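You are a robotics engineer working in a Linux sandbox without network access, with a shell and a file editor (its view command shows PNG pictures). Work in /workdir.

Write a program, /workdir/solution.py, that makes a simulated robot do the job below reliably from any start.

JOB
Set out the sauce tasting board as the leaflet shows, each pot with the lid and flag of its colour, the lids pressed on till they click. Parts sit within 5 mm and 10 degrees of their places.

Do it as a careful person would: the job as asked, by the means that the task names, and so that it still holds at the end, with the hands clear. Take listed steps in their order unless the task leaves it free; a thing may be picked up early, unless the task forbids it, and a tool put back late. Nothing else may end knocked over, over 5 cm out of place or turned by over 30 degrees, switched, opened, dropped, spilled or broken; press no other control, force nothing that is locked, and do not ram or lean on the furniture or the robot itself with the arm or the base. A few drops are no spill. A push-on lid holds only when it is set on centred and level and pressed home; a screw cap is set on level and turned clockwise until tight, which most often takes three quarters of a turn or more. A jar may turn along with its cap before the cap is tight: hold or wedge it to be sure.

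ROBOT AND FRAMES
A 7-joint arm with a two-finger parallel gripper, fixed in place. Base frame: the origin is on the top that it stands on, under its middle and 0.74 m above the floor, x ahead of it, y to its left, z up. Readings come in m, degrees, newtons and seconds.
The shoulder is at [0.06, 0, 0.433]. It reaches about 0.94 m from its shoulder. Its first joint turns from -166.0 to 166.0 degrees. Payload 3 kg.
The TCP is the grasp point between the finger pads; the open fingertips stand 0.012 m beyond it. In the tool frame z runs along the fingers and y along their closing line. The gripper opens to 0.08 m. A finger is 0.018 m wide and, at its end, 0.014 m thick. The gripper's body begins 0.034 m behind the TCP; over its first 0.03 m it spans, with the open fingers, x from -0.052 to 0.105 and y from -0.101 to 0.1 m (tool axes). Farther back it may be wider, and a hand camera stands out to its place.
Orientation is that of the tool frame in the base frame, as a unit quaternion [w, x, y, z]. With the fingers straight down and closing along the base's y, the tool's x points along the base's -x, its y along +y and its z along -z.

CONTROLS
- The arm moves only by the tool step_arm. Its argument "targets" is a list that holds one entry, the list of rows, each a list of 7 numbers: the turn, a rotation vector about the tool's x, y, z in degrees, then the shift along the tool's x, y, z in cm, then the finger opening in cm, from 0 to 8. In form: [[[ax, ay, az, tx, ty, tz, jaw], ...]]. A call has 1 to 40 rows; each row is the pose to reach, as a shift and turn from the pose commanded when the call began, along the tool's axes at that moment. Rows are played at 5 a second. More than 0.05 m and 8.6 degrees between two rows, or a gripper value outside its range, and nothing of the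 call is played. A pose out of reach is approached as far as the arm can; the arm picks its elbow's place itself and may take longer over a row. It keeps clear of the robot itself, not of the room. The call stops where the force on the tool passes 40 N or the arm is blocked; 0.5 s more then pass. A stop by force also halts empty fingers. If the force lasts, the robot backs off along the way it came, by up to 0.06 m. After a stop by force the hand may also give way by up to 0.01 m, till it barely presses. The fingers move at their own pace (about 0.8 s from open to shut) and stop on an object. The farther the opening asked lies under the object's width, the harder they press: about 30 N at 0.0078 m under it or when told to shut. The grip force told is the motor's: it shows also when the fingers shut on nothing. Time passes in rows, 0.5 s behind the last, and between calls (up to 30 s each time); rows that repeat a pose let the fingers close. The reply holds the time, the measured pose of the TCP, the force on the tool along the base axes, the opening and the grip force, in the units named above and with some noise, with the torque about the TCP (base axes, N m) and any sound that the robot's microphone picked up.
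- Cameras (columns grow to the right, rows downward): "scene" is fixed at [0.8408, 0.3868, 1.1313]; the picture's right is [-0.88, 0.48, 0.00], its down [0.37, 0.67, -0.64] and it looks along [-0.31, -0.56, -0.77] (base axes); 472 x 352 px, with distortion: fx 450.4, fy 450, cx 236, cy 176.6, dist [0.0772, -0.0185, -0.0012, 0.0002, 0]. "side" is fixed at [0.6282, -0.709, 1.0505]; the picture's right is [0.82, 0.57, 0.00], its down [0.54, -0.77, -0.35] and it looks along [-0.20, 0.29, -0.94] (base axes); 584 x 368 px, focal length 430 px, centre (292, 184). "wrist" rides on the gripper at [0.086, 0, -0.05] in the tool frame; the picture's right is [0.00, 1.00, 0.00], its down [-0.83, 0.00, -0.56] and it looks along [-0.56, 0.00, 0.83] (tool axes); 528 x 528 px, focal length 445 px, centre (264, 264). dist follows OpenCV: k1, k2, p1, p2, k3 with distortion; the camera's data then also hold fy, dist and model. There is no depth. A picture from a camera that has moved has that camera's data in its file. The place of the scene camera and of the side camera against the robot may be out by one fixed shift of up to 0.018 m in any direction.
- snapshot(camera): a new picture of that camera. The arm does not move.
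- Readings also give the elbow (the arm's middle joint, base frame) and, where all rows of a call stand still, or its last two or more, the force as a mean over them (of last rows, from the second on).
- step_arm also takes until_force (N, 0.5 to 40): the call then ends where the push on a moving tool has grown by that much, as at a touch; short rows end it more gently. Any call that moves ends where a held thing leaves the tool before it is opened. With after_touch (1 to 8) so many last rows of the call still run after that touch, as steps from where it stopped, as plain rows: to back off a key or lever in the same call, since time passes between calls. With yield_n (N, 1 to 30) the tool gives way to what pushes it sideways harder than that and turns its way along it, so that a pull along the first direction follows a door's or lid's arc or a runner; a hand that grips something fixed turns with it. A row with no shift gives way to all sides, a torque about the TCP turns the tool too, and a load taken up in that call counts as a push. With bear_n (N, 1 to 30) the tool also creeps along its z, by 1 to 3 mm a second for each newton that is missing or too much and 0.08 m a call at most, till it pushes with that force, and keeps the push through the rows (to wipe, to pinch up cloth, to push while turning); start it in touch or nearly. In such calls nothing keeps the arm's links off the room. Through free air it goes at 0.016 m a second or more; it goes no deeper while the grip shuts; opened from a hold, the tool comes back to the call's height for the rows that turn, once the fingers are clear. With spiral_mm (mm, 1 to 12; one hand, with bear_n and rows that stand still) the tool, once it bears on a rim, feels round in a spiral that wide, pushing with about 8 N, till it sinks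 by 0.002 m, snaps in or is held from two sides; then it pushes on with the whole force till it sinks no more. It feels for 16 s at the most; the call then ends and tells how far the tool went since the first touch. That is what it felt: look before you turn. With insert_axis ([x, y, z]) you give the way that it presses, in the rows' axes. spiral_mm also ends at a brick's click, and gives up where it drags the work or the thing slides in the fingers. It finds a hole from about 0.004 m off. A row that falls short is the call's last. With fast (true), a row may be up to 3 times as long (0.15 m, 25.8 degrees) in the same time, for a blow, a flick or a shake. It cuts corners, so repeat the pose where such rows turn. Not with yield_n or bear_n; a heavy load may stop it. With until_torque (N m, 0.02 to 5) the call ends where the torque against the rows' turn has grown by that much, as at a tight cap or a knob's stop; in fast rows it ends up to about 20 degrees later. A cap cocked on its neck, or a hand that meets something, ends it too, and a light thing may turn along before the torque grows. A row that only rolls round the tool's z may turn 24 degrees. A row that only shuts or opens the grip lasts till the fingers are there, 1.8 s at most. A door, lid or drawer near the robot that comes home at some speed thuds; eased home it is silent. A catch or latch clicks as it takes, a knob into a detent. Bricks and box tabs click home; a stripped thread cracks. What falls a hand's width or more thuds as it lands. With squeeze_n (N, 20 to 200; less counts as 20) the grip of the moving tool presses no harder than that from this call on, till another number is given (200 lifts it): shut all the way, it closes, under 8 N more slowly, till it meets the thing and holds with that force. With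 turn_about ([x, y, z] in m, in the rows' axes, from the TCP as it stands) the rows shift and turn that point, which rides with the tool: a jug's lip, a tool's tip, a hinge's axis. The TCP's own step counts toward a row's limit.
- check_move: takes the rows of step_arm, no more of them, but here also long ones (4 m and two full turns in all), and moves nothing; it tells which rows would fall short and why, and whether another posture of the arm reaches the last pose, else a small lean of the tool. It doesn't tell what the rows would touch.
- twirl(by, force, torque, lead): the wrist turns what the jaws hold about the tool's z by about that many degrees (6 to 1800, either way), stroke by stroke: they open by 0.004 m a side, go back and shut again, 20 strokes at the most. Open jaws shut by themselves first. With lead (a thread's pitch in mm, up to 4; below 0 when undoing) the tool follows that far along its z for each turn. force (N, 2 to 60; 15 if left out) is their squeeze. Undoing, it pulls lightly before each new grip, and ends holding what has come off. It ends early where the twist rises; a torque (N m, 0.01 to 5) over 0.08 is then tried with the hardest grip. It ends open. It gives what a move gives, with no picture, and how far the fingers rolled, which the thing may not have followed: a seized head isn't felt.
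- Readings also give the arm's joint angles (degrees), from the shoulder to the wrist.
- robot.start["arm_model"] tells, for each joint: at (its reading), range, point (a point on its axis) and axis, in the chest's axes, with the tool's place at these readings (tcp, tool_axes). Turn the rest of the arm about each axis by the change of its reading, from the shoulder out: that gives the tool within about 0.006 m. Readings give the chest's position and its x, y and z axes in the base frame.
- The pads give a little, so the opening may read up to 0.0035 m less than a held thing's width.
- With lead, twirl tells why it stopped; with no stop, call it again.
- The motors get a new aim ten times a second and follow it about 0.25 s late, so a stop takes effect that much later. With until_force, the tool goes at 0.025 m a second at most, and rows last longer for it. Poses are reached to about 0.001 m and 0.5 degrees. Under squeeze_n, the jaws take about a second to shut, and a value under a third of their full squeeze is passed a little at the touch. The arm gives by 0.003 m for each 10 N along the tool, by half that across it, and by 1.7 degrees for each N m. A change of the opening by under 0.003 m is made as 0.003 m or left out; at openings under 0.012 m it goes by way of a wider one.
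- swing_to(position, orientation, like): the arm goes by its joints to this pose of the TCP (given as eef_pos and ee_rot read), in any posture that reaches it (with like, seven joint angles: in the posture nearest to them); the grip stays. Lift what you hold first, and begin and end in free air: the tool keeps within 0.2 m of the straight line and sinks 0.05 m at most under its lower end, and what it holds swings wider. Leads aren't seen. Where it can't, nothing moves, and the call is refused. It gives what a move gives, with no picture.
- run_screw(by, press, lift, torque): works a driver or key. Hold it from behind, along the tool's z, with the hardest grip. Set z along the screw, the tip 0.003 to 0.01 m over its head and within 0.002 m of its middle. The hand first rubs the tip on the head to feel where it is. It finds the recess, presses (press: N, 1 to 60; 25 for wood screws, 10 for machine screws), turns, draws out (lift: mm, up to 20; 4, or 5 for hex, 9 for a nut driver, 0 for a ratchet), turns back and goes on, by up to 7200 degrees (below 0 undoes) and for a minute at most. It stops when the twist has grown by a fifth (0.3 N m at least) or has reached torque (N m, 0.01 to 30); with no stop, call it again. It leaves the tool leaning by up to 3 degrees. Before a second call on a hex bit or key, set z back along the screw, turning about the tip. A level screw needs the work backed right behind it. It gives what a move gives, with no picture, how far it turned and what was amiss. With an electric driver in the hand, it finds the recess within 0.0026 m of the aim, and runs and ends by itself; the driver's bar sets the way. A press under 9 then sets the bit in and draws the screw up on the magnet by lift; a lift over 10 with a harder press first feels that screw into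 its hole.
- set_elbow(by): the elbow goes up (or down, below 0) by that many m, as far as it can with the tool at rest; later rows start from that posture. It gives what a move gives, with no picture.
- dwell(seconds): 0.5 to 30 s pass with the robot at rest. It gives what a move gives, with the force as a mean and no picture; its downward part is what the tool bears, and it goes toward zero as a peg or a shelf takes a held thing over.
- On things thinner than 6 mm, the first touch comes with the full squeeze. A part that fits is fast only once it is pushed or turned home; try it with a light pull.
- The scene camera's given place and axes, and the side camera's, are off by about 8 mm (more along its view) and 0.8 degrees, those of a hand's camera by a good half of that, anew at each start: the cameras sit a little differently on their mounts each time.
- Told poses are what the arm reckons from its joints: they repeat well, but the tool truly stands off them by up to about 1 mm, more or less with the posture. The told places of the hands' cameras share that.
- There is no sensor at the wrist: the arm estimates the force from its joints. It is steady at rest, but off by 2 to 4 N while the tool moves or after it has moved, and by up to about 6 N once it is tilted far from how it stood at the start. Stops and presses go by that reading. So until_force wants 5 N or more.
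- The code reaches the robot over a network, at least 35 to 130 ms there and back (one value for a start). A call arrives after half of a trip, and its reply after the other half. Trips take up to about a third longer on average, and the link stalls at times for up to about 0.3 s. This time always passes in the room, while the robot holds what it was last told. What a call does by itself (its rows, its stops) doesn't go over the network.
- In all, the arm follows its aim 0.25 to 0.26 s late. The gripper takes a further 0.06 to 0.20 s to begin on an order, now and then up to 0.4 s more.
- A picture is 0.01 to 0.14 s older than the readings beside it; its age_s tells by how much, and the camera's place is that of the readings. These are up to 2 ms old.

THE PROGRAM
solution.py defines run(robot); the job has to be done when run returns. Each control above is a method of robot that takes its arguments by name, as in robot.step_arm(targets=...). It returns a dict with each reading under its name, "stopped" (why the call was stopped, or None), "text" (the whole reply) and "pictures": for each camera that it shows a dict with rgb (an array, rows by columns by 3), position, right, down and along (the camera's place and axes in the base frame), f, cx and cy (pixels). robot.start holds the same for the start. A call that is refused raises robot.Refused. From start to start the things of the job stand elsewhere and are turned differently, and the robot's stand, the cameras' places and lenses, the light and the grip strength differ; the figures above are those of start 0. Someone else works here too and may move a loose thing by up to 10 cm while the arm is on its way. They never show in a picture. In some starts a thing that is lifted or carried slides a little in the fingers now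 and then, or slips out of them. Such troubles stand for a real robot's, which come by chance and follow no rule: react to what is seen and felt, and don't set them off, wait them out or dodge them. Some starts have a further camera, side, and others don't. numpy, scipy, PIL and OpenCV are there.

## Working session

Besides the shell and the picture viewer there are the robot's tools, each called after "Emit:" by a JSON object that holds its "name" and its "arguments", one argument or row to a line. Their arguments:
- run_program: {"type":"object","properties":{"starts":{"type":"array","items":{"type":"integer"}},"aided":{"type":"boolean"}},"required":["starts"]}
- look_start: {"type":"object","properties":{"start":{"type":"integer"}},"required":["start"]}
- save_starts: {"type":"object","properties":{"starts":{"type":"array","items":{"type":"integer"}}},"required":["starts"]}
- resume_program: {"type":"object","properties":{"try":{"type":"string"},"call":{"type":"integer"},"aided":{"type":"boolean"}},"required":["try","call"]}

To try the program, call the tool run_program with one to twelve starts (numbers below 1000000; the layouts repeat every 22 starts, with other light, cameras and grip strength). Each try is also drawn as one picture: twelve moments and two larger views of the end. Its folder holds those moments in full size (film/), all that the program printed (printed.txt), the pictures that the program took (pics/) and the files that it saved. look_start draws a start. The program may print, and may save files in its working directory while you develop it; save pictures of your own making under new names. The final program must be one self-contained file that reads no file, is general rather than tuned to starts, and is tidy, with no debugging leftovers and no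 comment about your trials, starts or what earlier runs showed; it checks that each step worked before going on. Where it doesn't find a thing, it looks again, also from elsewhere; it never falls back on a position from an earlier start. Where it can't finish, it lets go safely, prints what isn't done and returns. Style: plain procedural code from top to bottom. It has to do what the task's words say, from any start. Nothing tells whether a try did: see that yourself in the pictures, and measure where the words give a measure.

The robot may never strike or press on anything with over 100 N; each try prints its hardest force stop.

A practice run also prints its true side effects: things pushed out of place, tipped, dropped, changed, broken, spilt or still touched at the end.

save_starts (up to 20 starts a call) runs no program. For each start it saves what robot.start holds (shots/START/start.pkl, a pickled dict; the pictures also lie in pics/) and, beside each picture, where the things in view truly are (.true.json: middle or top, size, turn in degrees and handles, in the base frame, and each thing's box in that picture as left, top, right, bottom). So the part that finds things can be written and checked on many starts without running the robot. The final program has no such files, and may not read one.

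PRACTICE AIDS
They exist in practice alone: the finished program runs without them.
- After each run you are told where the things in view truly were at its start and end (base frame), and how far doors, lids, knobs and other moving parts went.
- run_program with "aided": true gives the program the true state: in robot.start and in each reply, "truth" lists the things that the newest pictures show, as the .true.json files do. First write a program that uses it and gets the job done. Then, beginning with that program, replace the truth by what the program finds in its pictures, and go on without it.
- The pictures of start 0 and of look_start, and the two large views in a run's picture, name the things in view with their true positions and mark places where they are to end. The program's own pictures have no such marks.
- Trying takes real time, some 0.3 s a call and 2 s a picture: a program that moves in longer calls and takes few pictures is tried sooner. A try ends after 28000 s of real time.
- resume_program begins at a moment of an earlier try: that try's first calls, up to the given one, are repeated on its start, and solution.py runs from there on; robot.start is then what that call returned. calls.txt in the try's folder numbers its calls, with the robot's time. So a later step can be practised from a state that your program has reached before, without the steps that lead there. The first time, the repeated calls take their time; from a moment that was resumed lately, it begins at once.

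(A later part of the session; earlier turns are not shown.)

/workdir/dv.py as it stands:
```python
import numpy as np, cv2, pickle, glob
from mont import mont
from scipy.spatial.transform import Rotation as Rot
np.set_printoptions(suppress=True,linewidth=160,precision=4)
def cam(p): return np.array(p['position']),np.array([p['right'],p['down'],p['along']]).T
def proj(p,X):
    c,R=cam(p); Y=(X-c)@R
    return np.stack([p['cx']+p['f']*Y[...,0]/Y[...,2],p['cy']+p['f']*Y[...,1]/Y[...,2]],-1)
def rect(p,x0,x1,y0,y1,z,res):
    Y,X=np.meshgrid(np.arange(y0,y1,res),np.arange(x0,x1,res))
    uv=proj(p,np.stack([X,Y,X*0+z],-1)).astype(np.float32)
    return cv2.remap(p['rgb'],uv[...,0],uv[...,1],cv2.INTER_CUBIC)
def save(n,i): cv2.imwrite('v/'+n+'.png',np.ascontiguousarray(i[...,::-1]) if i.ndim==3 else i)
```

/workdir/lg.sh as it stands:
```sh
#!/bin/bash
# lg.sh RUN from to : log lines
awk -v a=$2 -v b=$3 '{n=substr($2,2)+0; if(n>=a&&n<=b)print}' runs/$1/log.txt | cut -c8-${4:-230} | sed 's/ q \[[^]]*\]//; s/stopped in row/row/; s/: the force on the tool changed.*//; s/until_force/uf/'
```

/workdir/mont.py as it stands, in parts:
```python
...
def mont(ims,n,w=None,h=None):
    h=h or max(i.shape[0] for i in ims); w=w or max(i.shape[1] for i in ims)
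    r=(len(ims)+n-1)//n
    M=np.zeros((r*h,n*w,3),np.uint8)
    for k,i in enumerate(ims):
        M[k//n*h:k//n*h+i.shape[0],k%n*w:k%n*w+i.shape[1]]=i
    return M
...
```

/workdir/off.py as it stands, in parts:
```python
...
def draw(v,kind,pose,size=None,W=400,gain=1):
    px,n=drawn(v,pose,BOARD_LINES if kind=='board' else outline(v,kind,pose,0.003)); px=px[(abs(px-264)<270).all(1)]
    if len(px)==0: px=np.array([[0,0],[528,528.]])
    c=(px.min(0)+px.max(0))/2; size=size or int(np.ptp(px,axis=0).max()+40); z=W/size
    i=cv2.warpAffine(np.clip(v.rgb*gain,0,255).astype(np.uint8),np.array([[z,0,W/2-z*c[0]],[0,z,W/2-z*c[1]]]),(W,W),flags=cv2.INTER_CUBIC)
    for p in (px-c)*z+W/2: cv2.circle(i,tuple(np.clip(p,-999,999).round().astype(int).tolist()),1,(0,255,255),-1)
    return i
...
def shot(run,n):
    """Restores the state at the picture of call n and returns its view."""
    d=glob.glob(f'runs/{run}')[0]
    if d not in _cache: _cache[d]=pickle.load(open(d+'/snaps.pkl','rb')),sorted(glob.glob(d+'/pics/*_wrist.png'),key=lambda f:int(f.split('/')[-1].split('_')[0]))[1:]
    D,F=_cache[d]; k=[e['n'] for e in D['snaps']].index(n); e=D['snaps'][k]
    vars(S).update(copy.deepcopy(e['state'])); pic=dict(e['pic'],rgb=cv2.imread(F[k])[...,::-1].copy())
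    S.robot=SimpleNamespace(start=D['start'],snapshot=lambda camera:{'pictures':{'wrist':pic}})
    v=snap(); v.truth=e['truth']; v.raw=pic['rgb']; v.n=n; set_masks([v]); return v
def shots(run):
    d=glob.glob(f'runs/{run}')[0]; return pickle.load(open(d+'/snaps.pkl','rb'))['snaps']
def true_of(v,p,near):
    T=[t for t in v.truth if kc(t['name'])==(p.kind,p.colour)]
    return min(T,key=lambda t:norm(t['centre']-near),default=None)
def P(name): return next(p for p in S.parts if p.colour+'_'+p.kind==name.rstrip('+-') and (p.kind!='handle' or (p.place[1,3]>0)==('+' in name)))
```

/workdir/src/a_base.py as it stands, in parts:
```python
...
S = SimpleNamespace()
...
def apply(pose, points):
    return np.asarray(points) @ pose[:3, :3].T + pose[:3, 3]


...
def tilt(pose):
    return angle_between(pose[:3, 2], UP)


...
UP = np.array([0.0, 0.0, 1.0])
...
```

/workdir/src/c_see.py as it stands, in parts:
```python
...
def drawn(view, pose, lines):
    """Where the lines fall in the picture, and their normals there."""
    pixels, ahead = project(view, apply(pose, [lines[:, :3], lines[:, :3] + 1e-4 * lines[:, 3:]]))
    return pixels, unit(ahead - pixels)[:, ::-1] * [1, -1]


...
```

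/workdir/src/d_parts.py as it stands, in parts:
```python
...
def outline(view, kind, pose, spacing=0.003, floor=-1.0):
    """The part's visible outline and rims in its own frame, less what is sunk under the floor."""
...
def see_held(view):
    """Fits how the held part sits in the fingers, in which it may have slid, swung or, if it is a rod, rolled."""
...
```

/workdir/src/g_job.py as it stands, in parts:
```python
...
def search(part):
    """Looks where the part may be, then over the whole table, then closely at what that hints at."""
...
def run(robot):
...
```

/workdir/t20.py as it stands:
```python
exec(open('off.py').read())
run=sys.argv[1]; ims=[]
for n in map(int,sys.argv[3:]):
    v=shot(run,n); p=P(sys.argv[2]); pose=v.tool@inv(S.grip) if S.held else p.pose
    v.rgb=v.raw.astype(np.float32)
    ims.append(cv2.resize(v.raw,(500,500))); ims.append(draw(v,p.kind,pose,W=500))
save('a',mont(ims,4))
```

View /workdir/v/a.png

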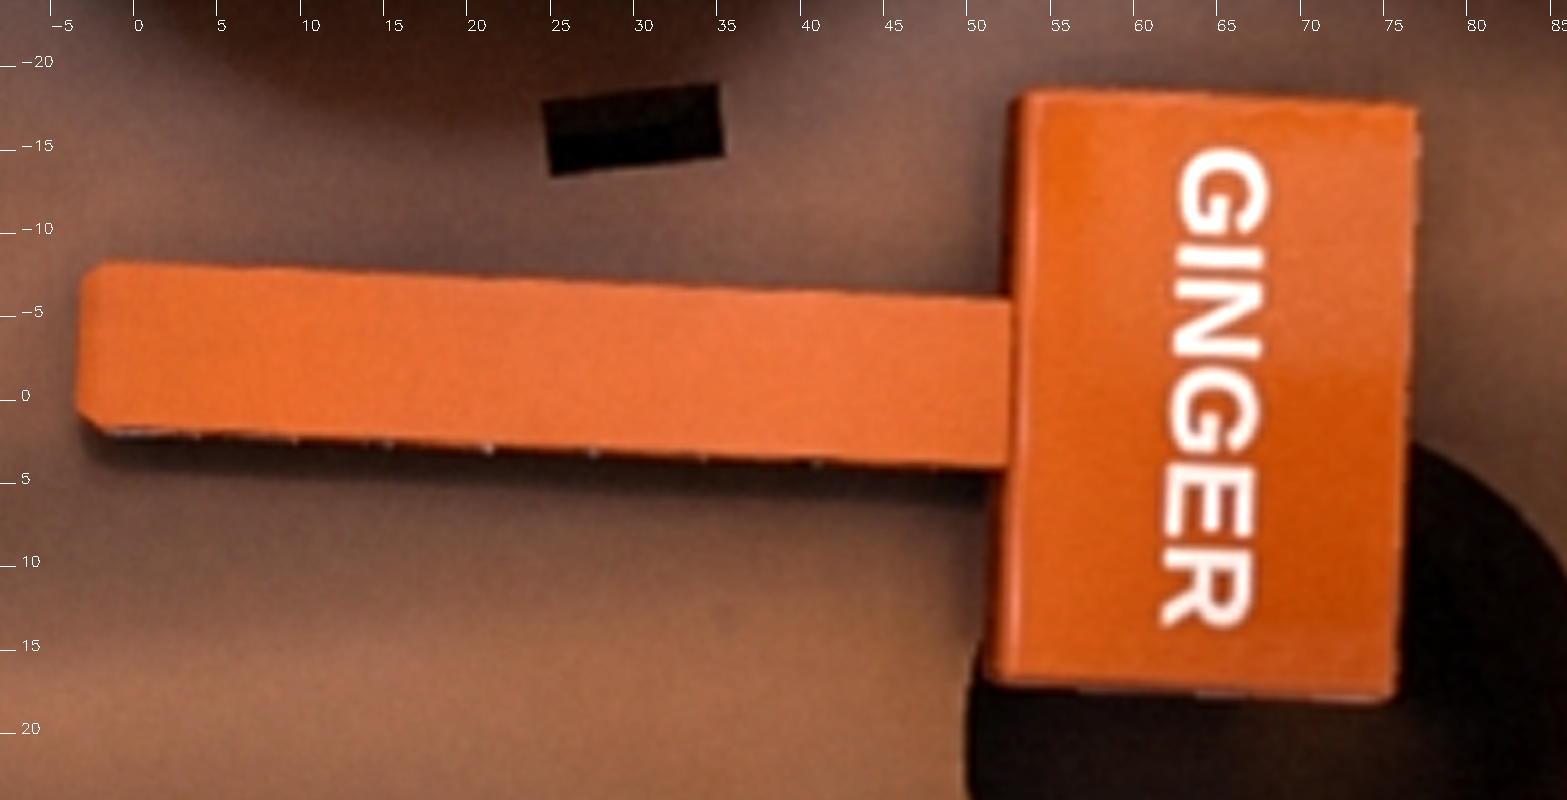

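```bash
cd /workdir; cat > t22.py <<'E'
import glob,re,sys,numpy as np
for d in sorted(glob.glob('runs/01[1-3]*')):
    part=None
    for l in open(d+'/log.txt'):
        m=re.search(r'PLAN (\S+)',l)
        if m: part=m[1]; k=0
        m=re.search(r'#(\d+) +see_held \[(.*?)\]\[(.*?)\](.*)',l)
        if m:
            a=np.array(m[2].split(),float); b=np.array(m[3].split(),float); e=re.search(r'err \[(.*?)\]',l); e=np.array(e[1].split(),float) if e else np.zeros(3)
            k+=1
            if (abs(a).max()>2.2 or abs(b).max()>3.5 or (abs(e).max()>2.5 and k<3)): print(d[5:],part,k,'#'+m[1],a,b,m[4][:130])
E
python3 t22.py | sed 's/at \[[^]]*\] //' | cut -c1-170
```

```text
011_start2 orange_lid 3 #144 [-0.4 -0.1  0. ] [ 0.3  7.  -0. ]  [0.64, 0.75, 0.75, 0.75] tilt 7 err [-0.3 1.2 2.2] ttilt 6
011_start2 orange_lid 4 #151 [-0.8  0.1  0.4] [ 0.5  5.9 -0.1]  [0.59, 0.71, 0.72, 0.71] tilt 6 err [-0.7 1.0 1.6] ttilt 5
011_start2 orange_lid 5 #158 [ 0.6  0.3 -1.6] [ 0.3 12.8 -0.1]  [0.21, 0.58, 0.55, 0.57] tilt 13 err [-2.1 3.7 3.3] ttilt 11
011_start2 orange_lid 6 #165 [-6.  -0.3  5. ] [ 0.7  9.9 -0.3]  [0.42, 0.72, 0.69, 0.72] tilt 10 err [1.7 -1.0 0.9] ttilt 10
011_start2 green_lid 1 #218 [ 2.4  0.4 -0.7] [-0.   1.3 -0. ]  [0.71, 0.71, 0.71, 0.71] tilt 1 err [-0.7 1.0 2.0] ttilt 0
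011_start2 yellow_lid 2 #282 [ 0.2  0.  -0.1] [ 0. -0. -0.]  [0.71, 0.71, 0.72, 0.71] tilt 0 err [-0.7 -2.8 2.1] ttilt 0
011_start2 red_lid 1 #395 [ 2.9  0.3 -1.1] [ 0.1  0.7 -0. ]  [0.72, 0.72, 0.73, 0.72] tilt 1 err [0.6 1.9 1.5] ttilt 0
011_start2 red_lid 3 #404 [-0.5 -0.1  0.4] [-0.3  6.   0.1]  [0.31, 0.63, 0.61, 0.59] tilt 6 err [-0.2 1.3 2.2] ttilt 6
011_start2 red_lid 5 #415 [-0.3 -0.1  0. ] [-0.4  3.6  0.2]  [0.62, 0.56, 0.58, 0.58] tilt 4 err [0.7 2.8 2.5] ttilt 4
011_start2 black_handle- 2 #699 [-0.  -0.   0.3] [0.7 0.8 0.2]  [0.61, 0.5, 0.52, 0.35] tilt 1 err [-0.2 -3.0 1.4] ttilt 5
011_start5 green_lid 4 #135 [-0.3 -0.  -0.1] [-0.4  3.6  0. ]  [0.77, 0.76, 0.61, 0.77] tilt 4 err [-1.1 -1.1 2.1] ttilt 3
011_start5 green_lid 6 #149 [-0.7 -0.   0.2] [-0.5  4.7  0. ]  [0.59, 0.73, 0.73, 0.73] tilt 5 err [-1.2 -1.2 1.6] ttilt 4
011_start5 yellow_lid 1 #254 [ 2.4 -0.4 -2.1] [ 0.1  0.9 -0. ]  [0.74, 0.74, 0.6, 0.57] tilt 1 err [-1.4 1.7 2.0] ttilt 0
011_start5 yellow_lid 5 #273 [-0.6  0.   0.4] [-0.1  4.6  0. ]  [0.48, 0.59, 0.6, 0.68] tilt 5 err [-1.6 2.3 2.0] ttilt 4
011_start5 yellow_lid 6 #279 [ 0.3 -0.3  2.5] [-0.2  5.1  0.1]  [0.3, 0.68, 0.74, 0.75] tilt 5 err [-1.6 1.6 1.9] ttilt 5
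011_start5 red_lid 1 #363 [ 2.3 -0.2 -1.9] [-0.8  1.3  0. ]  [0.76, 0.76, 0.76, 0.75] tilt 2 err [-0.4 -1.0 2.0] ttilt 1
011_start5 red_lid 3 #371 [-0.3 -0.   0.2] [-0.9  9.  -0. ]  [0.35, 0.73, 0.73, 0.73] tilt 9 err [-1.0 -1.5 2.9] ttilt 9
011_start5 red_lid 4 #378 [-0.9 -0.2  0.5] [-0.5  4.9  0.1]  [0.38, 0.67, 0.67, 0.67] tilt 5 err [-1.2 -1.5 1.9] ttilt 5
011_start5 orange_lid 3 #505 [-1.   0.1  0.2] [ 0.5 10.8  0. ]  [0.33, 0.68, 0.68, 0.67] tilt 11 err [-0.8 1.0 2.0] ttilt 11
011_start5 orange_lid 4 #512 [-1.7  0.5  0.5] [ 0.5  7.4 -0.1]  [0.34, 0.62, 0.58, 0.65] tilt 8 err [0.3 1.0 1.8] ttilt 8
011_start5 black_handle- 1 #759 [-2.8  1.1  8.1] [-2.7  4.2 -0.5]  [0.43, 0.45, 0.45, 0.5] tilt 5 err [0.9 1.0 -6.4] ttilt 5
011_start5 black_handle- 2 #761 [ 2.6 -0.6 -3.7] [-0.6  0.3 -0.5]  [0.62, 0.57, 0.43, 0.39] tilt 1 err [-2.4 1.0 -2.9] ttilt 5
011_start5 black_handle- 1 #805 [ 1.8 -0.2 -3. ] [-0.2  1.4 -0.1]  [0.75, 0.75, 0.75, 0.74] tilt 1 err [0.1 -0.5 2.2] ttilt 2
011_start6 orange_lid 2 #213 [ 0.1 -0.  -0.1] [ 0.1  0.1 -0. ]  [0.75, 0.75, 0.75, 0.75] tilt 1 err [-2.8 1.0 2.5] ttilt 1
011_start6 orange_lid 3 #220 [-0.5  0.   0.2] [-0.4  4.   0. ]  [0.65, 0.74, 0.75, 0.75] tilt 4 err [-2.3 0.9 2.3] ttilt 3
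011_start6 orange_lid 5 #232 [-0.2 -0.  -0.3] [-0.4  3.7  0.1]  [0.68, 0.67, 0.66, 0.58] tilt 4 err [-2.8 1.8 2.2] ttilt 4
011_start6 red_lid 3 #332 [-0.3  0.1  0.1] [-0.5  4.8 -0. ]  [0.61, 0.77, 0.77, 0.61] tilt 5 err [-2.6 -1.9 1.7] ttilt 4
011_start6 red_lid 4 #336 [-1.2 -0.2  0.4] [-0.6  6.5  0. ]  [0.3, 0.7, 0.7, 0.7] tilt 6 err [-1.9 -1.3 1.3] ttilt 6
011_start6 yellow_lid 1 #390 [ 0.4 -0.1 -2.4] [ 0.3  0.7 -0. ]  [0.69, 0.5, 0.5, 0.47] tilt 1 err [-2.5 -1.9 2.8] ttilt 0
011_start6 yellow_lid 2 #392 [-0.1  0.   0.2] [-0.2  0.1  0. ]  [0.75, 0.75, 0.75, 0.76] tilt 0 err [-2.0 -1.3 2.7] ttilt 1
011_start6 yellow_lid 3 #399 [-0.4  0.   0.1] [ 0.   5.6 -0. ]  [0.68, 0.77, 0.76, 0.59] tilt 6 err [-1.8 -1.5 2.0] ttilt 5
011_start6 green_lid 1 #467 [ 2.7 -0.1  0.7] [-0.1  0.3  0. ]  [0.58, 0.74, 0.73, 0.73] tilt 0 err [-1.6 -2.2 1.8] ttilt 0
013_start0 yellow_lid 1 #121 [ 2.8 -0.5 -2.8] [-0.2 -0.5  0. ]  [0.71, 0.7, 0.32, 0.34] tilt 1 err [0.5 -0.0 -0.5] ttilt 1
013_start1 green_pot 1 #74 [-0.2 -0.3 -2.4] [ 0.4  0.  -0.1]  [0.28, 0.66, 0.66, 0.66] tilt 0 err [0.2 -0.5 0.7] ttilt 0
013_start1 red_flag 1 #550 [-0.5 -0.5 -0.4] [-0.   0.9  0.1]  [0.68, 0.55, 0.59, 0.64] tilt 1 err [-0.9 -2.6 0.6] ttilt 0
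013_start1 black_handle- 2 #648 [ 0.2 -0.  -0.3] [ 0.1 -0.1  0.1]  [0.62, 0.4, 0.46, 0.6] tilt 0 err [-0.6 -0.9 2.6] ttilt 1
013_start11 red_pot 2 #62 [-3.6  0.1 -0.2] [0.4 8.8 0.1]  [0.62, 0.68, 0.68, 0.54] tilt 8 err [2.0 0.7 -0.2] ttilt 0
013_start11 orange_pot 1 #94 [-1.1 -0.5  0.4] [-0.1 18.6 -0.1]  [0.63, 0.68, 0.66, 0.67] tilt 19 err [0.4 -3.1 0.6] ttilt 1
013_start11 red_flag 1 #264 [ 0.4 -0.4  1.7] [-0.1 -0.6 -0.1]  [0.7, 0.69, 0.64, 0.6] tilt 1 err [-1.3 0.9 3.7] ttilt 1
013_start11 red_flag 2 #266 [-0.2 -0.1  0.7] [-0.   0.  -0.1]  [0.66, 0.61, 0.64, 0.63] tilt 0 err [-1.2 0.7 3.2] ttilt 0
013_start2 green_flag 1 #256 [1.3 0.1 1.4] [0.  1.  0.1]  [0.69, 0.57, 0.59, 0.63] tilt 1 err [0.2 -3.4 -0.9] ttilt 0
013_start2 green_flag 2 #258 [-0.1 -0.   0.3] [-0.   0.1  0. ]  [0.68, 0.6, 0.57, 0.63] tilt 1 err [0.5 -3.1 -1.6] ttilt 1
013_start2 black_handle- 1 #344 [-0.4  0.2  0.7] [-0.1 -0.6 -0.1]  [0.67, 0.63, 0.65, 0.64] tilt 0 err [0.9 -3.4 1.0] ttilt 7
013_start2 black_handle- 2 #346 [-0.1 -0.   0.2] [0.1 0.1 0. ]  [0.67, 0.65, 0.65, 0.64] tilt 0 err [1.0 -3.5 1.1] ttilt 6
013_start3 green_cup 1 #240 [ 2.4  0.4 -0.8] [-0.2  0.6 -0. ]  [0.55, 0.55, 0.54, 0.54] tilt 1 err [0.4 -1.3 1.3] ttilt 0
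013_start3 orange_cup 1 #255 [ 4.1  0.2 -2.8] [-0.1 -2.5  0. ]  [0.42, 0.42, 0.49, 0.51] tilt 3 err [-2.6 0.1 3.1] ttilt 1
013_start3 orange_cup 2 #257 [ 0.6 -0.1 -0.6] [ 0.  -0.1  0. ]  [0.46, 0.53, 0.46, 0.49] tilt 0 err [-2.5 -0.4 3.1] ttilt 3
013_start4 orange_pot 1 #40 [-3.5  0.  -1.8] [ 0.3 -0.6 -0. ]  [0.26, 0.56, 0.56, 0.48] tilt 1 err [0.2 0.2 0.9] ttilt 0
013_start4 red_pot 1 #76 [-2.1 -0.1 -0.2] [0.3 4.9 0.1]  [0.6, 0.65, 0.64, 0.44] tilt 5 err [1.1 -0.4 0.2] ttilt 1
013_start4 green_lid 1 #108 [0.6 0.1 2.7] [ 0.2 -1.4 -0. ]  [0.59, 0.77, 0.76, 0.77] tilt 2 err [0.3 1.3 0.2] ttilt 0
013_start4 green_lid 4 #116 [ 0.7  0.  -0. ] [ 0. -4.  0.]  [0.8, 0.8, 0.8, 0.8] tilt 4 err [-0.3 0.3 -0.1] ttilt 4
013_start4 green_lid 5 #119 [0.8 0.  0. ] [ 0.1 -5.4  0. ]  [0.78, 0.78, 0.78, 0.62] tilt 5 err [0.2 0.9 0.8] ttilt 5
013_start4 yellow_flag 2 #189 [-5.3 -0.  13.4] [  0.2 -10.6   0. ]  [0.61, 0.68, 0.6, 0.65] tilt 11 err [0.3 -10.6 -13.4] ttilt 1
013_start4 green_flag 1 #248 [-0.1 -0.1 -0. ] [-0.1 -0.8 -0. ]  [0.62, 0.55, 0.55, 0.56] tilt 1 err [0.4 3.8 0.8] ttilt 6
013_start4 green_flag 2 #250 [ 0.3  0.  -0.3] [ 0.2 -0.2 -0. ]  [0.6, 0.53, 0.52, 0.53] tilt 1 err [0.4 3.6 1.2] ttilt 6
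013_start4 orange_cup 1 #292 [-3.3 -0.1  4.9] [ 0.2 21.3  0.4]  [0.15, 0.29, 0.41, 0.46] tilt 21 err [-5.3 -1.0 -2.3] ttilt 2
013_start4 black_handle+ 1 #346 [-0.1  0.   4.6] [-0.6  0.4  0. ]  [0.58, 0.41, 0.63, 0.48] tilt 1 err [0.3 0.5 -4.0] ttilt 0
013_start4 black_handle+ 2 #348 [ 1.9 -0.1 -3.7] [ 0.5 -0.9  0.1]  [0.71, 0.38, 0.37, 0.41] tilt 1 err [-0.5 0.4 0.8] ttilt 1
013_start5 red_pot 1 #128 [-1.8 -0.2 -1.5] [-0.2  5.3 -0. ]  [0.65, 0.7, 0.7, 0.69] tilt 5 err [1.0 -0.9 1.2] ttilt 0
013_start5 yellow_flag 2 #216 [-0.2  0.   0.3] [-0.   0.4 -0.1]  [0.59, 0.44, 0.44, 0.45] tilt 1 err [0.4 -2.7 0.0] ttilt 0
013_start5 yellow_flag 1 #293 [-1.2 -0.3 -0.2] [-0.3 -1.4 -0.1]  [0.67, 0.67, 0.67, 0.62] tilt 2 err [0.6 -0.9 11.0] ttilt 7
013_start5 yellow_flag 2 #295 [-1.5 -0.1 -0.8] [-0.4 -2.1 -0.1]  [0.6, 0.53, 0.52, 0.5] tilt 2 err [0.9 -3.3 12.7] ttilt 8
013_start5 yellow_flag 4 #301 [-4.3  0.5 16.7] [-0.3 -7.9 -0.1]  [0.58, 0.56, 0.52, 0.62] tilt 9 err [1.1 -11.0 -4.4] ttilt 9
013_start5 green_flag 1 #331 [-0.7 -0.3 -0.6] [-0.4  1.  -0.1]  [0.65, 0.58, 0.6, 0.48] tilt 1 err [-0.3 -2.7 -1.1] ttilt 0
013_start5 yellow_flag 1 #348 [-9.2  0.6  7.7] [0.1 0.1 0.1]  [0.34, 0.37, 0.39, 0.34] tilt 0 err [1.2 -0.3 -11.9] ttilt 0
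013_start5 yellow_flag 2 #350 [ 0.   0.1 -0. ] [ 0.1 -0.   0.1]  [0.39, 0.09, 0.4, 0.38] tilt 0 err [1.5 -0.5 -11.9] ttilt 0
013_start8 orange_lid 3 #122 [-0.4 -0.  -0.3] [ 0.1  7.4 -0. ]  [0.28, 0.7, 0.76, 0.77] tilt 8 err [-0.7 -0.3 0.7] ttilt 8
013_start8 orange_flag 1 #265 [-0.1 -0.9  0.4] [-1.1  0.5 -0.1]  [0.63, 0.51, 0.53, 0.53] tilt 1 err [-9.3 -0.4 6.9] ttilt 31
013_start8 orange_flag 2 #267 [-0.1 -0.2  0.1] [-0.3 -0.1 -0.1]  [0.62, 0.54, 0.55, 0.58] tilt 0 err [-9.3 0.6 7.0] ttilt 30
```

```bash
cd /workdir && cat > t20.py <<'E'
exec(open('off.py').read())
ims=[]
for a in sys.argv[1:]:
    run,n,*nm=a.split(':'); run=run.replace('_','_start'); v=shot(run,int(n)); p=P(nm[0]) if nm else S.held; pose=v.tool@inv(S.grip) if p is S.held else p.pose
    v.rgb=v.raw.astype(np.float32); i=v.raw.copy()
    if pose is not None:
      for q in drawn(v,pose,outline(v,p.kind,pose,.003))[0]: cv2.circle(i,tuple(np.clip(q,-999,999).round().astype(int).tolist()),0,(0,255,255),-1)
    cv2.putText(i,a,(5,15),0,.5,(255,255,0)); ims.append(i)
save('a',mont(ims,min(3,len(ims))))
E
python3 t20.py 013_2:346 013_4:250 013_8:267 013_4:189 013_4:292 013_3:257
```

```text
(no output)
```

View /workdir/v/a.png

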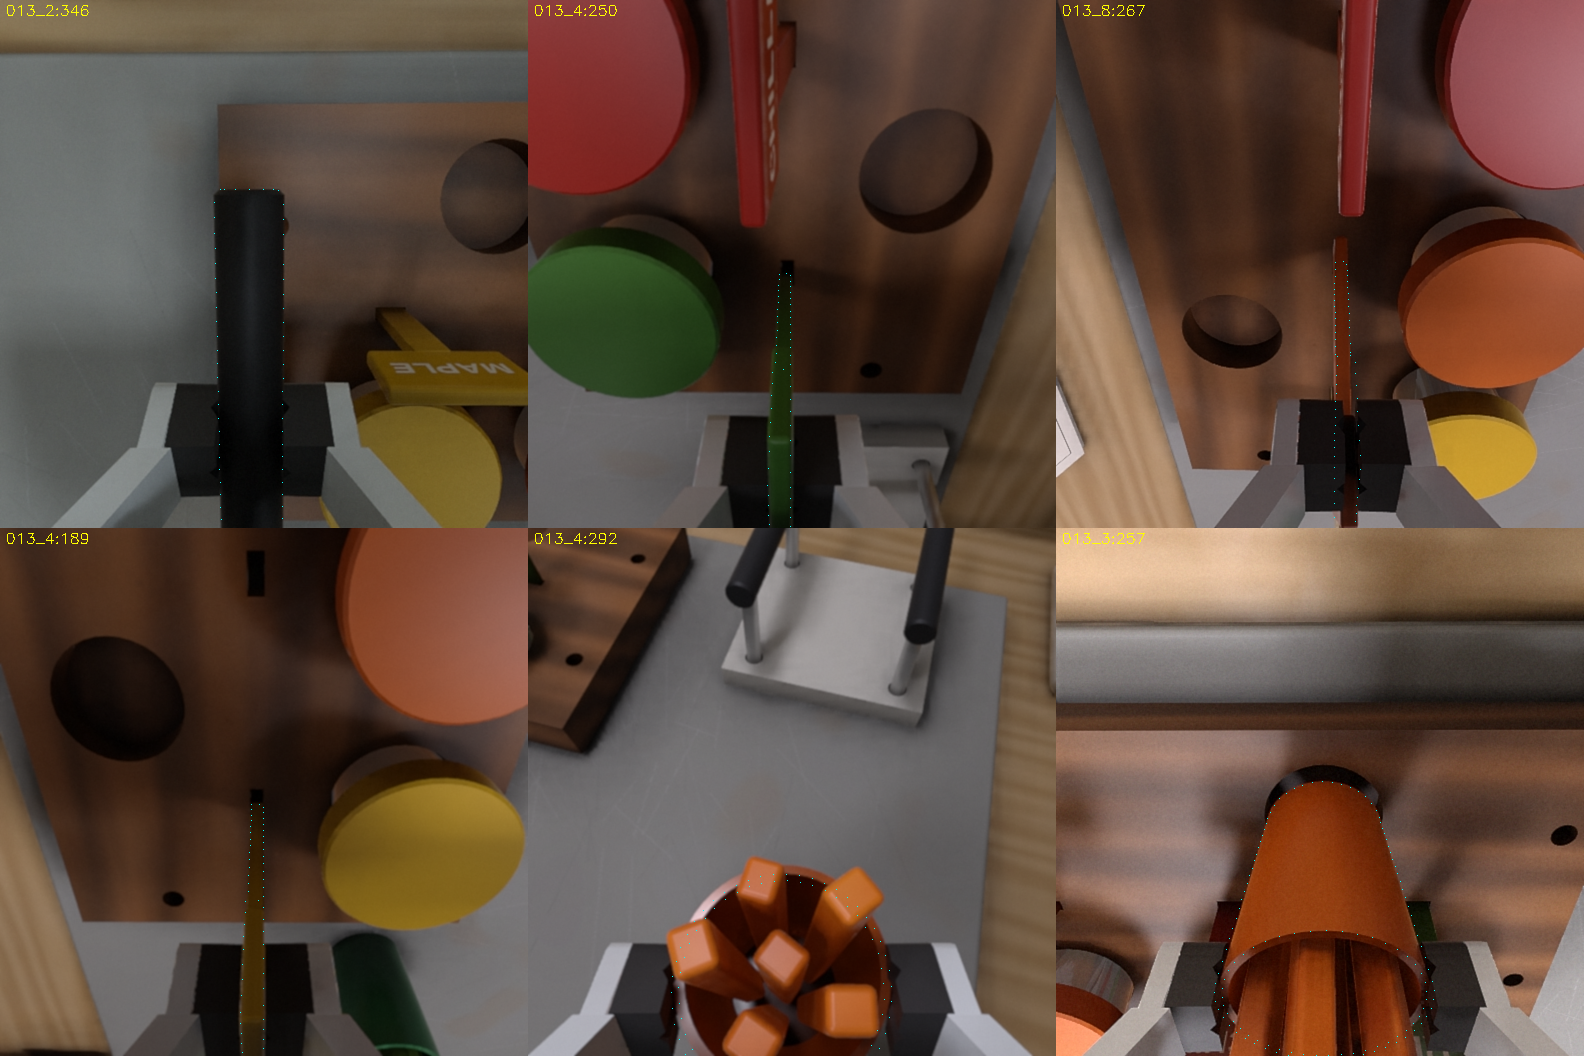

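```bash
cd /workdir && (./lg.sh 013_start2 287 296 200;  echo; ./lg.sh 013_start5 385 392 200; echo; ./lg.sh 013_start1 80 116 170 ) | grep -v " . fit\|check:\|see_board"
```

```text
#288   . step_ 11  [239.7 -597.0 130.0] F [-1 1 1] w58.6  
#289  confirm green_cup 0.10 at [241 -598 55] tilt 0 err [0.9 -0.9 0.2] ttilt 0 moved [0.8 -1.4 -0.0] 
#290  . step_ 15 {'uf': 9} [241.5 -598.3 69.9] F [-1 -1 0] w58.6  
#291  . step_ 7 {'squeeze_n': 20} [241.6 -598.3 70.1] F [-1 -1 1] w44.6  
#292  . step_ 8  [241.3 -597.9 119.9] F [-0 -0 -2] w44.6  
#294    . step_ 16  [240.6 -561.9 202.1] F [-1 -0 -1] w28.5 !STOP row 6: the held thing left the tool; the commanded pose is now the measured one ['heard
#294   !travel failed
#294  insert green_cup pecks -1 
#294  !lose green_cup
#295   . step_ 7  [240.8 -562.0 202.2] F [-1 -0 -1] w38.4  
#296   . step_ 7  [240.0 -561.7 261.8] F [0 0 -2] w38.4  

#386   . step_ 11  [263.0 -119.8 129.3] F [0 2 1] w26.5  
#387  confirm black_handle- 0.30 at [238 -120 46] tilt 0 err [0.2 0.1 -0.5] ttilt 0 moved [0.4 0.4 -0.0] 
#388  . step_ 14 {'uf': 9} [238.5 -120.4 74.7] F [0 1 2] w26.5  
#389  . step_ 7 {'squeeze_n': 60} [238.5 -120.4 74.9] F [0 1 4] w12.9  
#390  . step_ 8  [238.7 -120.3 123.7] F [-0 2 1] w0.0 !STOP row 7: the held thing left the tool; the commanded pose is now the measured one 
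#390  !lose black_handle-
#391   . step_ 7  [238.6 -120.3 123.5] F [-0 2 1] w15.0  
#392   . step_ 6  [263.4 -120.0 179.1] F [-2 -1 -0] w15.0  

#80  confirm green_pot 0.18 at [316 -253 44] tilt 0 err [0.4 -0.9 1.2] ttilt 0 moved [-0.5 -0.4 -0.1] inplace
#80 == PLAN yellow_pot PARK cost 13.6 lean 27,26 FINE
#81   swing
#82    . step_ 7  [290.0 -272.9 300.9] F [0 -1 -0] w59.8  
#83    . swing   [464.0 -642.9 299.8] F [1 0 2] w59.8  
#84   . step_ 8  [510.2 -664.6 78.0] F [2 -1 2] w59.8  
#85  confirm yellow_pot 0.18 at [522 -676 23] tilt 83 err [-0.5 0.5 0.6] ttilt 83 moved [-0.3 0.9 -0.5] 
#86  . step_ 15 {'uf': 9} [534.0 -675.1 24.8] F [1 -2 2] w59.8  
#87  . step_ 7 {'squeeze_n': 20} [534.7 -675.7 24.2] F [2 -1 1] w50.0  
#88  . step_ 8  [534.4 -675.5 74.4] F [1 -2 -0] w50.0  
#89   swing
#90    . step_ 8  [483.0 -653.4 299.4] F [2 -0 1] w50.0  
#91    !!REFUSED swing_to it found no way there; nothing moved
#92   . step_ 21  [429.4 -646.3 299.9] F [-1 0 -0] w50.0  
#93   . step_ 16  [350.0 -684.8 73.3] F [0 -1 -1] w50.0  
#94  see_held [0.4 -0.3 0.2][-0.2 0.3 0.5] [0.68, 0.67, 0.55, 0.6] at [361 -679 72] tilt 83 err [1.0 0.1 0.6] ttilt 83
#95  . step_ 6  [350.5 -684.2 41.2] F [-2 -2 -2] w50.0  
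#96  . step_ 11 {'uf': 6} [350.6 -685.1 35.5] F [-1 -1 -0] w50.0 STOP row 8
#97  . step_ 7  [350.1 -683.6 35.2] F [-1 -1 -0] w59.8  
#98  . step_ 7  [371.8 -671.0 90.1] F [-1 -2 -1] w59.8  
#99  confirm yellow_pot 0.18 at [365 -684 33] tilt 80 err [-0.1 -0.6 0.2] ttilt 81 moved [3.5 -4.7 0.9] 
#99 == PLAN yellow_pot final cost 8.0 lean 20,60 
#101   . step_ 11  [329.4 -706.5 91.8] F [0 0 1] w64.1  
#102  !confirm yellow_pot -0.36 LOST was at [365 -684 33] tilt 80 err [-0.1 -0.6 0.2] ttilt 81 
#103  swing
#104   . step_ 8  [297.5 -727.9 300.4] F [1 -1 1] w79.9  
#105   . swing   [431.8 -664.0 300.3] F [1 -1 1] w79.9  
#106  . step_ 3  [431.7 -664.4 296.9] F [-0 -1 2] w79.9  
#109  . step_ 15  [345.6 -661.2 306.7] F [0 -0 -1] w79.9  
#112  . step_ 15  [298.5 -733.6 297.5] F [0 -1 0] w79.9  
#113 find_parts 3 lost: []
#113 == PLAN yellow_pot PARK cost 7.4 lean 21,60 
#115   . step_ 11  [336.6 -702.9 90.6] F [2 -0 1] w65.9  
#116  !confirm yellow_pot -0.38 LOST was at [364 -684 33] tilt 81 err [-0.8 -1.1 0.0] ttilt 81 
```

```bash
cd /workdir && python3 t20.py 013_1:102:yellow_pot 013_1:116:yellow_pot 013_1:130:yellow_pot 013_4:297:orange_cup 013_5:108:red_pot 013_11:197:red_lid
```

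```text
(no output)
```

View /workdir/v/a.png

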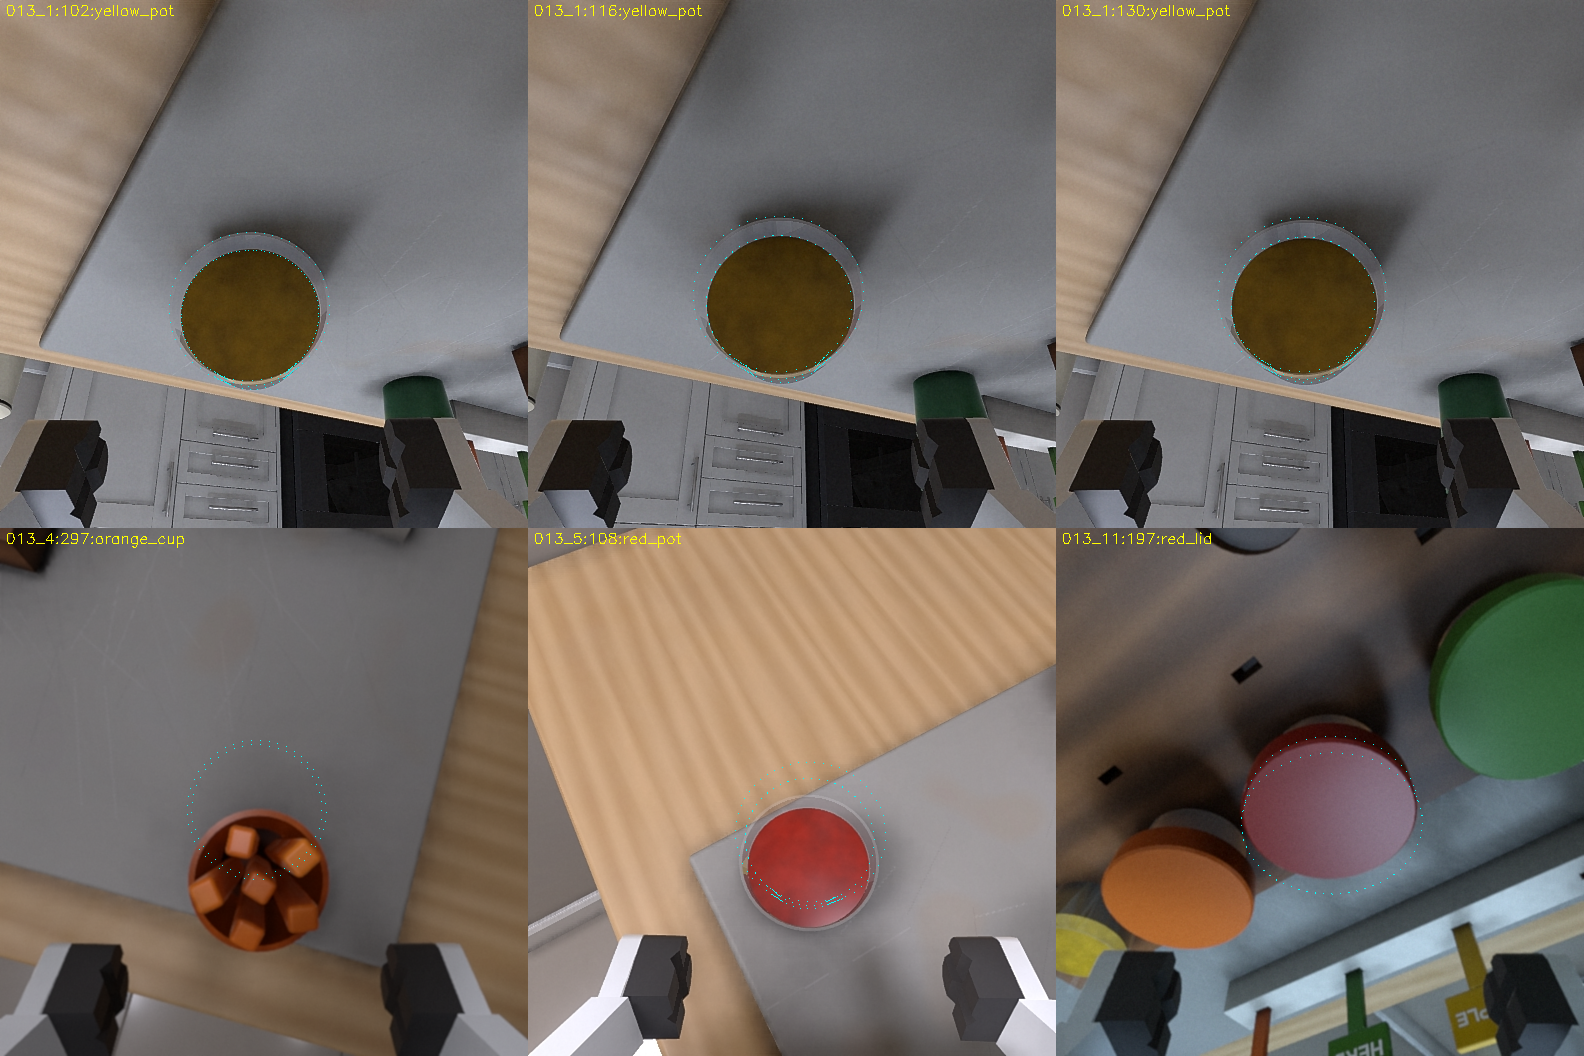

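```bash
cd /workdir && grep -h "see_held\|PLAN" runs/013_start3/log.txt runs/013_start11/log.txt | awk '/PLAN/{p=$5" "$10} /see_held/{if(p~/cup|handle/)print $2,p}' | tr '\n' ';'; cat > t23.py <<'E'
exec(open('off.py').read())
ims=[]
for a in sys.argv[1:]:
    run,n,*nm=a.split(':'); run=run.replace('_','_start'); v=shot(run,int(n)); p=P(nm[0]) if nm else S.held; pose=v.tool@inv(S.grip) if p is S.held else p.pose
    if p is S.held: see_held(v); pose=v.tool@inv(S.grip)
    v.rgb=(v.raw/255)**.7*255
    i=draw(v,p.kind,pose,W=660); cv2.putText(i,a,(5,15),0,.5,(255,255,0)); ims.append(i)
save('a',mont(ims,min(3,len(ims))))
E
python3 t23.py 013_3:240 013_3:255 013_3:270 013_4:346 013_3:291 013_11:62
```

```text
#240 green_cup 12,12;#242 green_cup 12,12;#255 orange_cup 0,0;#257 orange_cup 0,0;#271 black_handle- 24,24;#273 black_handle- 24,24;#288 black_handle+ 27,27;#290 black_handle+ 27,27;#315 orange_cup 0,0;#317 orange_cup 0,0;#330 green_cup 0,0;#332 green_cup 0,0;#345 black_handle+ 24,24;#347 black_handle+ 24,24;#360 black_handle- 27,27;#362 black_handle- 27,27;Traceback (most recent call last):
  File "/workdir/t23.py", line 4, in <module>
    run,n,*nm=a.split(':'); run=run.replace('_','_start'); v=shot(run,int(n)); p=P(nm[0]) if nm else S.held; pose=v.tool@inv(S.grip) if p is S.held else p.pose
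                                                             ~~~~^^^^^^^^^^^^
  File "<string>", line 30, in shot
ValueError: 270 is not in list
```

```bash
cd /workdir && python3 t23.py 013_3:240 013_11:315 013_11:330 013_4:348 013_11:360 013_11:62
```

```text
(no output)
```

View /workdir/v/a.png

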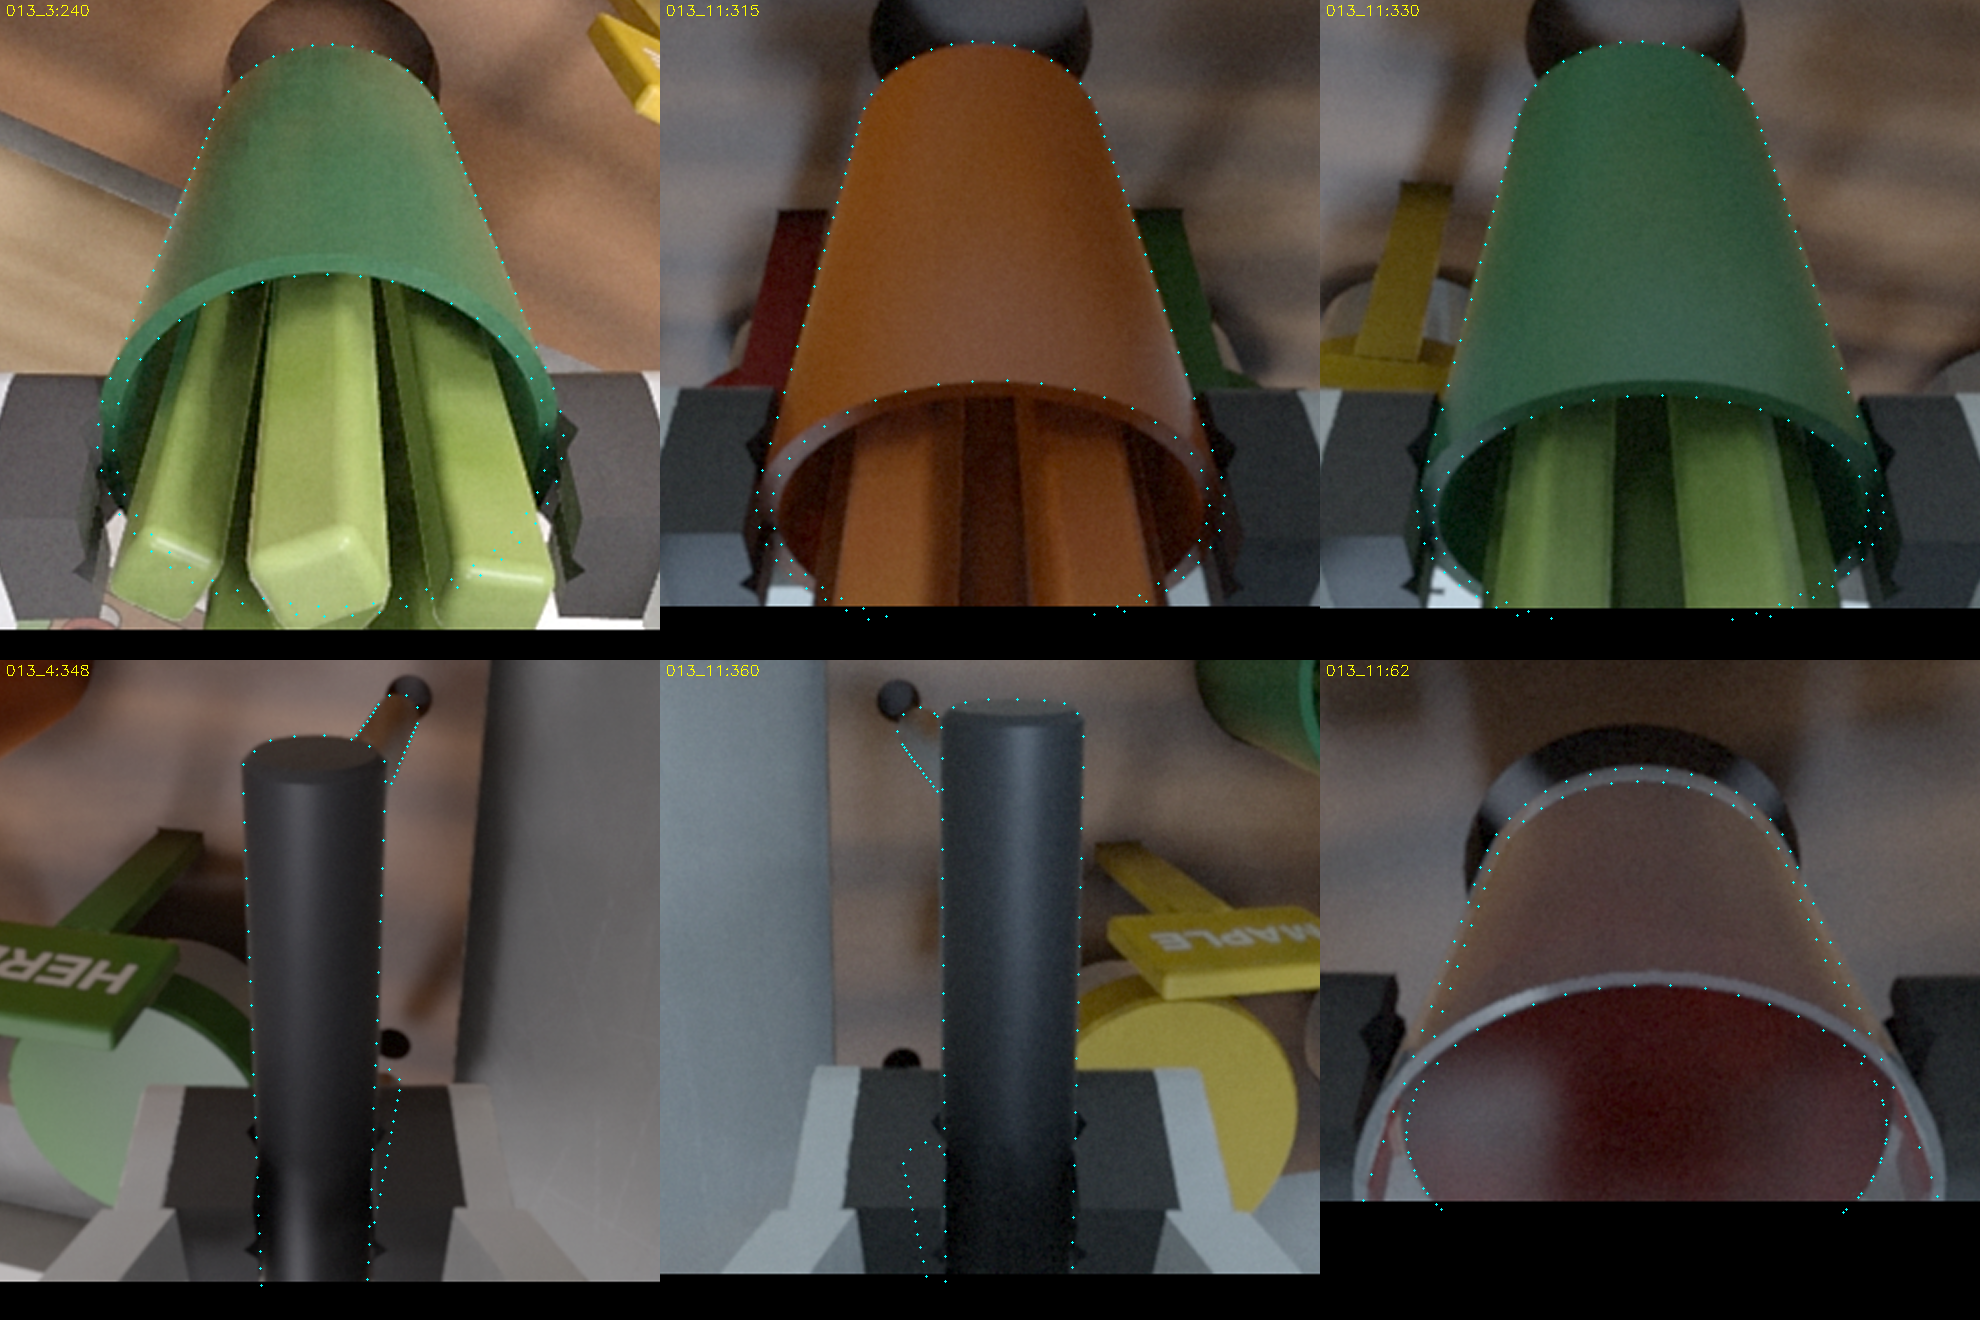

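```bash
cd /workdir && cat > t24.py <<'E'
exec(open('off.py').read())
MID={'pot':.021,'lid':.006,'cup':.0452,'flag':.04,'handle':.0355}
for d in sorted(glob.glob('runs/'+sys.argv[1])):
    E=shots(d[5:]); prev=None
    for e in E:
        st=e['state']; h=st['held']
        if h and prev is not None and not prev['state']['held']:
            pose=st['tool']@inv(st['grip']); m=apply(pose,UP*MID[h.kind]); t=true_of(SimpleNamespace(truth=e['truth']),h,m); t0=true_of(SimpleNamespace(truth=prev['truth']),h,h.pose[:3,3])
            if t and t0:
                err=(t['centre']-m)@st['tool'][:3,:3]*1000; e0=(t0['centre']-apply(h.pose,UP*MID[h.kind]))@(h.pose@st['grip'])[:3,:3]*1000
                if abs(t['tilt']-tilt(pose))>2.6 or norm((err-e0)[[0,2]])>2: print(d[5:],e['n'],h.colour,h.kind,'before',e0.round(1),t0['tilt'],round(tilt(h.pose)),'held',err.round(1),t['tilt'],round(tilt(pose)))
        prev=e
E
python3 t24.py '01[1-3]*'
```

```text
011_start2 697 black handle before [1.  2.1 0.5] 6 0 held [0.9 2.7 1.1] 5 0
011_start5 725 green cup before [1.7 0.  0.2] 0 0 held [ 2.4 -0.6 -2.3] 0 0
011_start5 759 black handle before [0.8 2.7 0.7] 6 0 held [0.4 2.8 1.8] 5 0
011_start6 390 yellow lid before [-0.3 -0.4  0. ] 0 0 held [-2.7 -0.3  0.4] 0 0
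011_start6 467 green lid before [-0.6  0.2  0.8] 12 13 held [0.5 0.4 3.1] 0 0
011_start6 608 orange cup before [-0.3  0.4  0.2] 0 0 held [-2.4  0.3 -0.1] 0 0
013_start1 41 orange pot before [0.3 1.1 0. ] 0 0 held [-1.   0.   1.6] 0 0
013_start11 264 red flag before [-0.3  0.8  0. ] 0 0 held [-1.3 -0.1  5.4] 1 1
013_start11 345 black handle before [ 0.1  0.6 -0.5] 0 0 held [-1.9 -0.7  0.9] 0 0
013_start2 169 yellow lid before [ 0.6 -0.3  0.3] 0 0 held [2.6 0.1 1.5] 1 1
013_start2 344 black handle before [ 0.4 -0.4 -0.4] 0 0 held [-0.4  3.7  1.9] 7 0
013_start4 40 orange pot before [ 0.1 -0.3 -0. ] 0 0 held [-3.5 -0.3 -0.9] 0 0
013_start4 108 green lid before [-0.2 -0.8  0.5] 13 13 held [ 1.3 -0.9  2.9] 0 0
013_start4 169 red lid before [-0.  -0.2 -0. ] 0 0 held [-1.2 -0.1  1.7] 0 0
013_start4 248 green flag before [ 3.3 -1.7  0.6] 0 7 held [3.3 0.5 0.8] 6 0
013_start4 292 orange cup before [ 1.7 -0.5 -0. ] 86 84 held [ 1.  -0.6  2. ] 2 1
013_start5 179 red lid before [ 1.  -0.2  0.4] 15 15 held [-0.9 -0.5  1.9] 1 0
013_start5 195 yellow lid before [0.4 0.  0.2] 0 0 held [ 0.9 -0.4  2.2] 0 0
013_start5 293 yellow flag before [-1.8 -0.2 10.6] 4 8 held [-1.1 -0.8 10.7] 7 0
013_start5 331 green flag before [ 0.6 -3.6 -0.3] 0 6 held [ 2.5  0.2 -1.7] 0 0
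013_start8 265 orange flag before [-8.5 -0.3  8.1] 39 8 held [-9.1  0.1  7.3] 31 0
```

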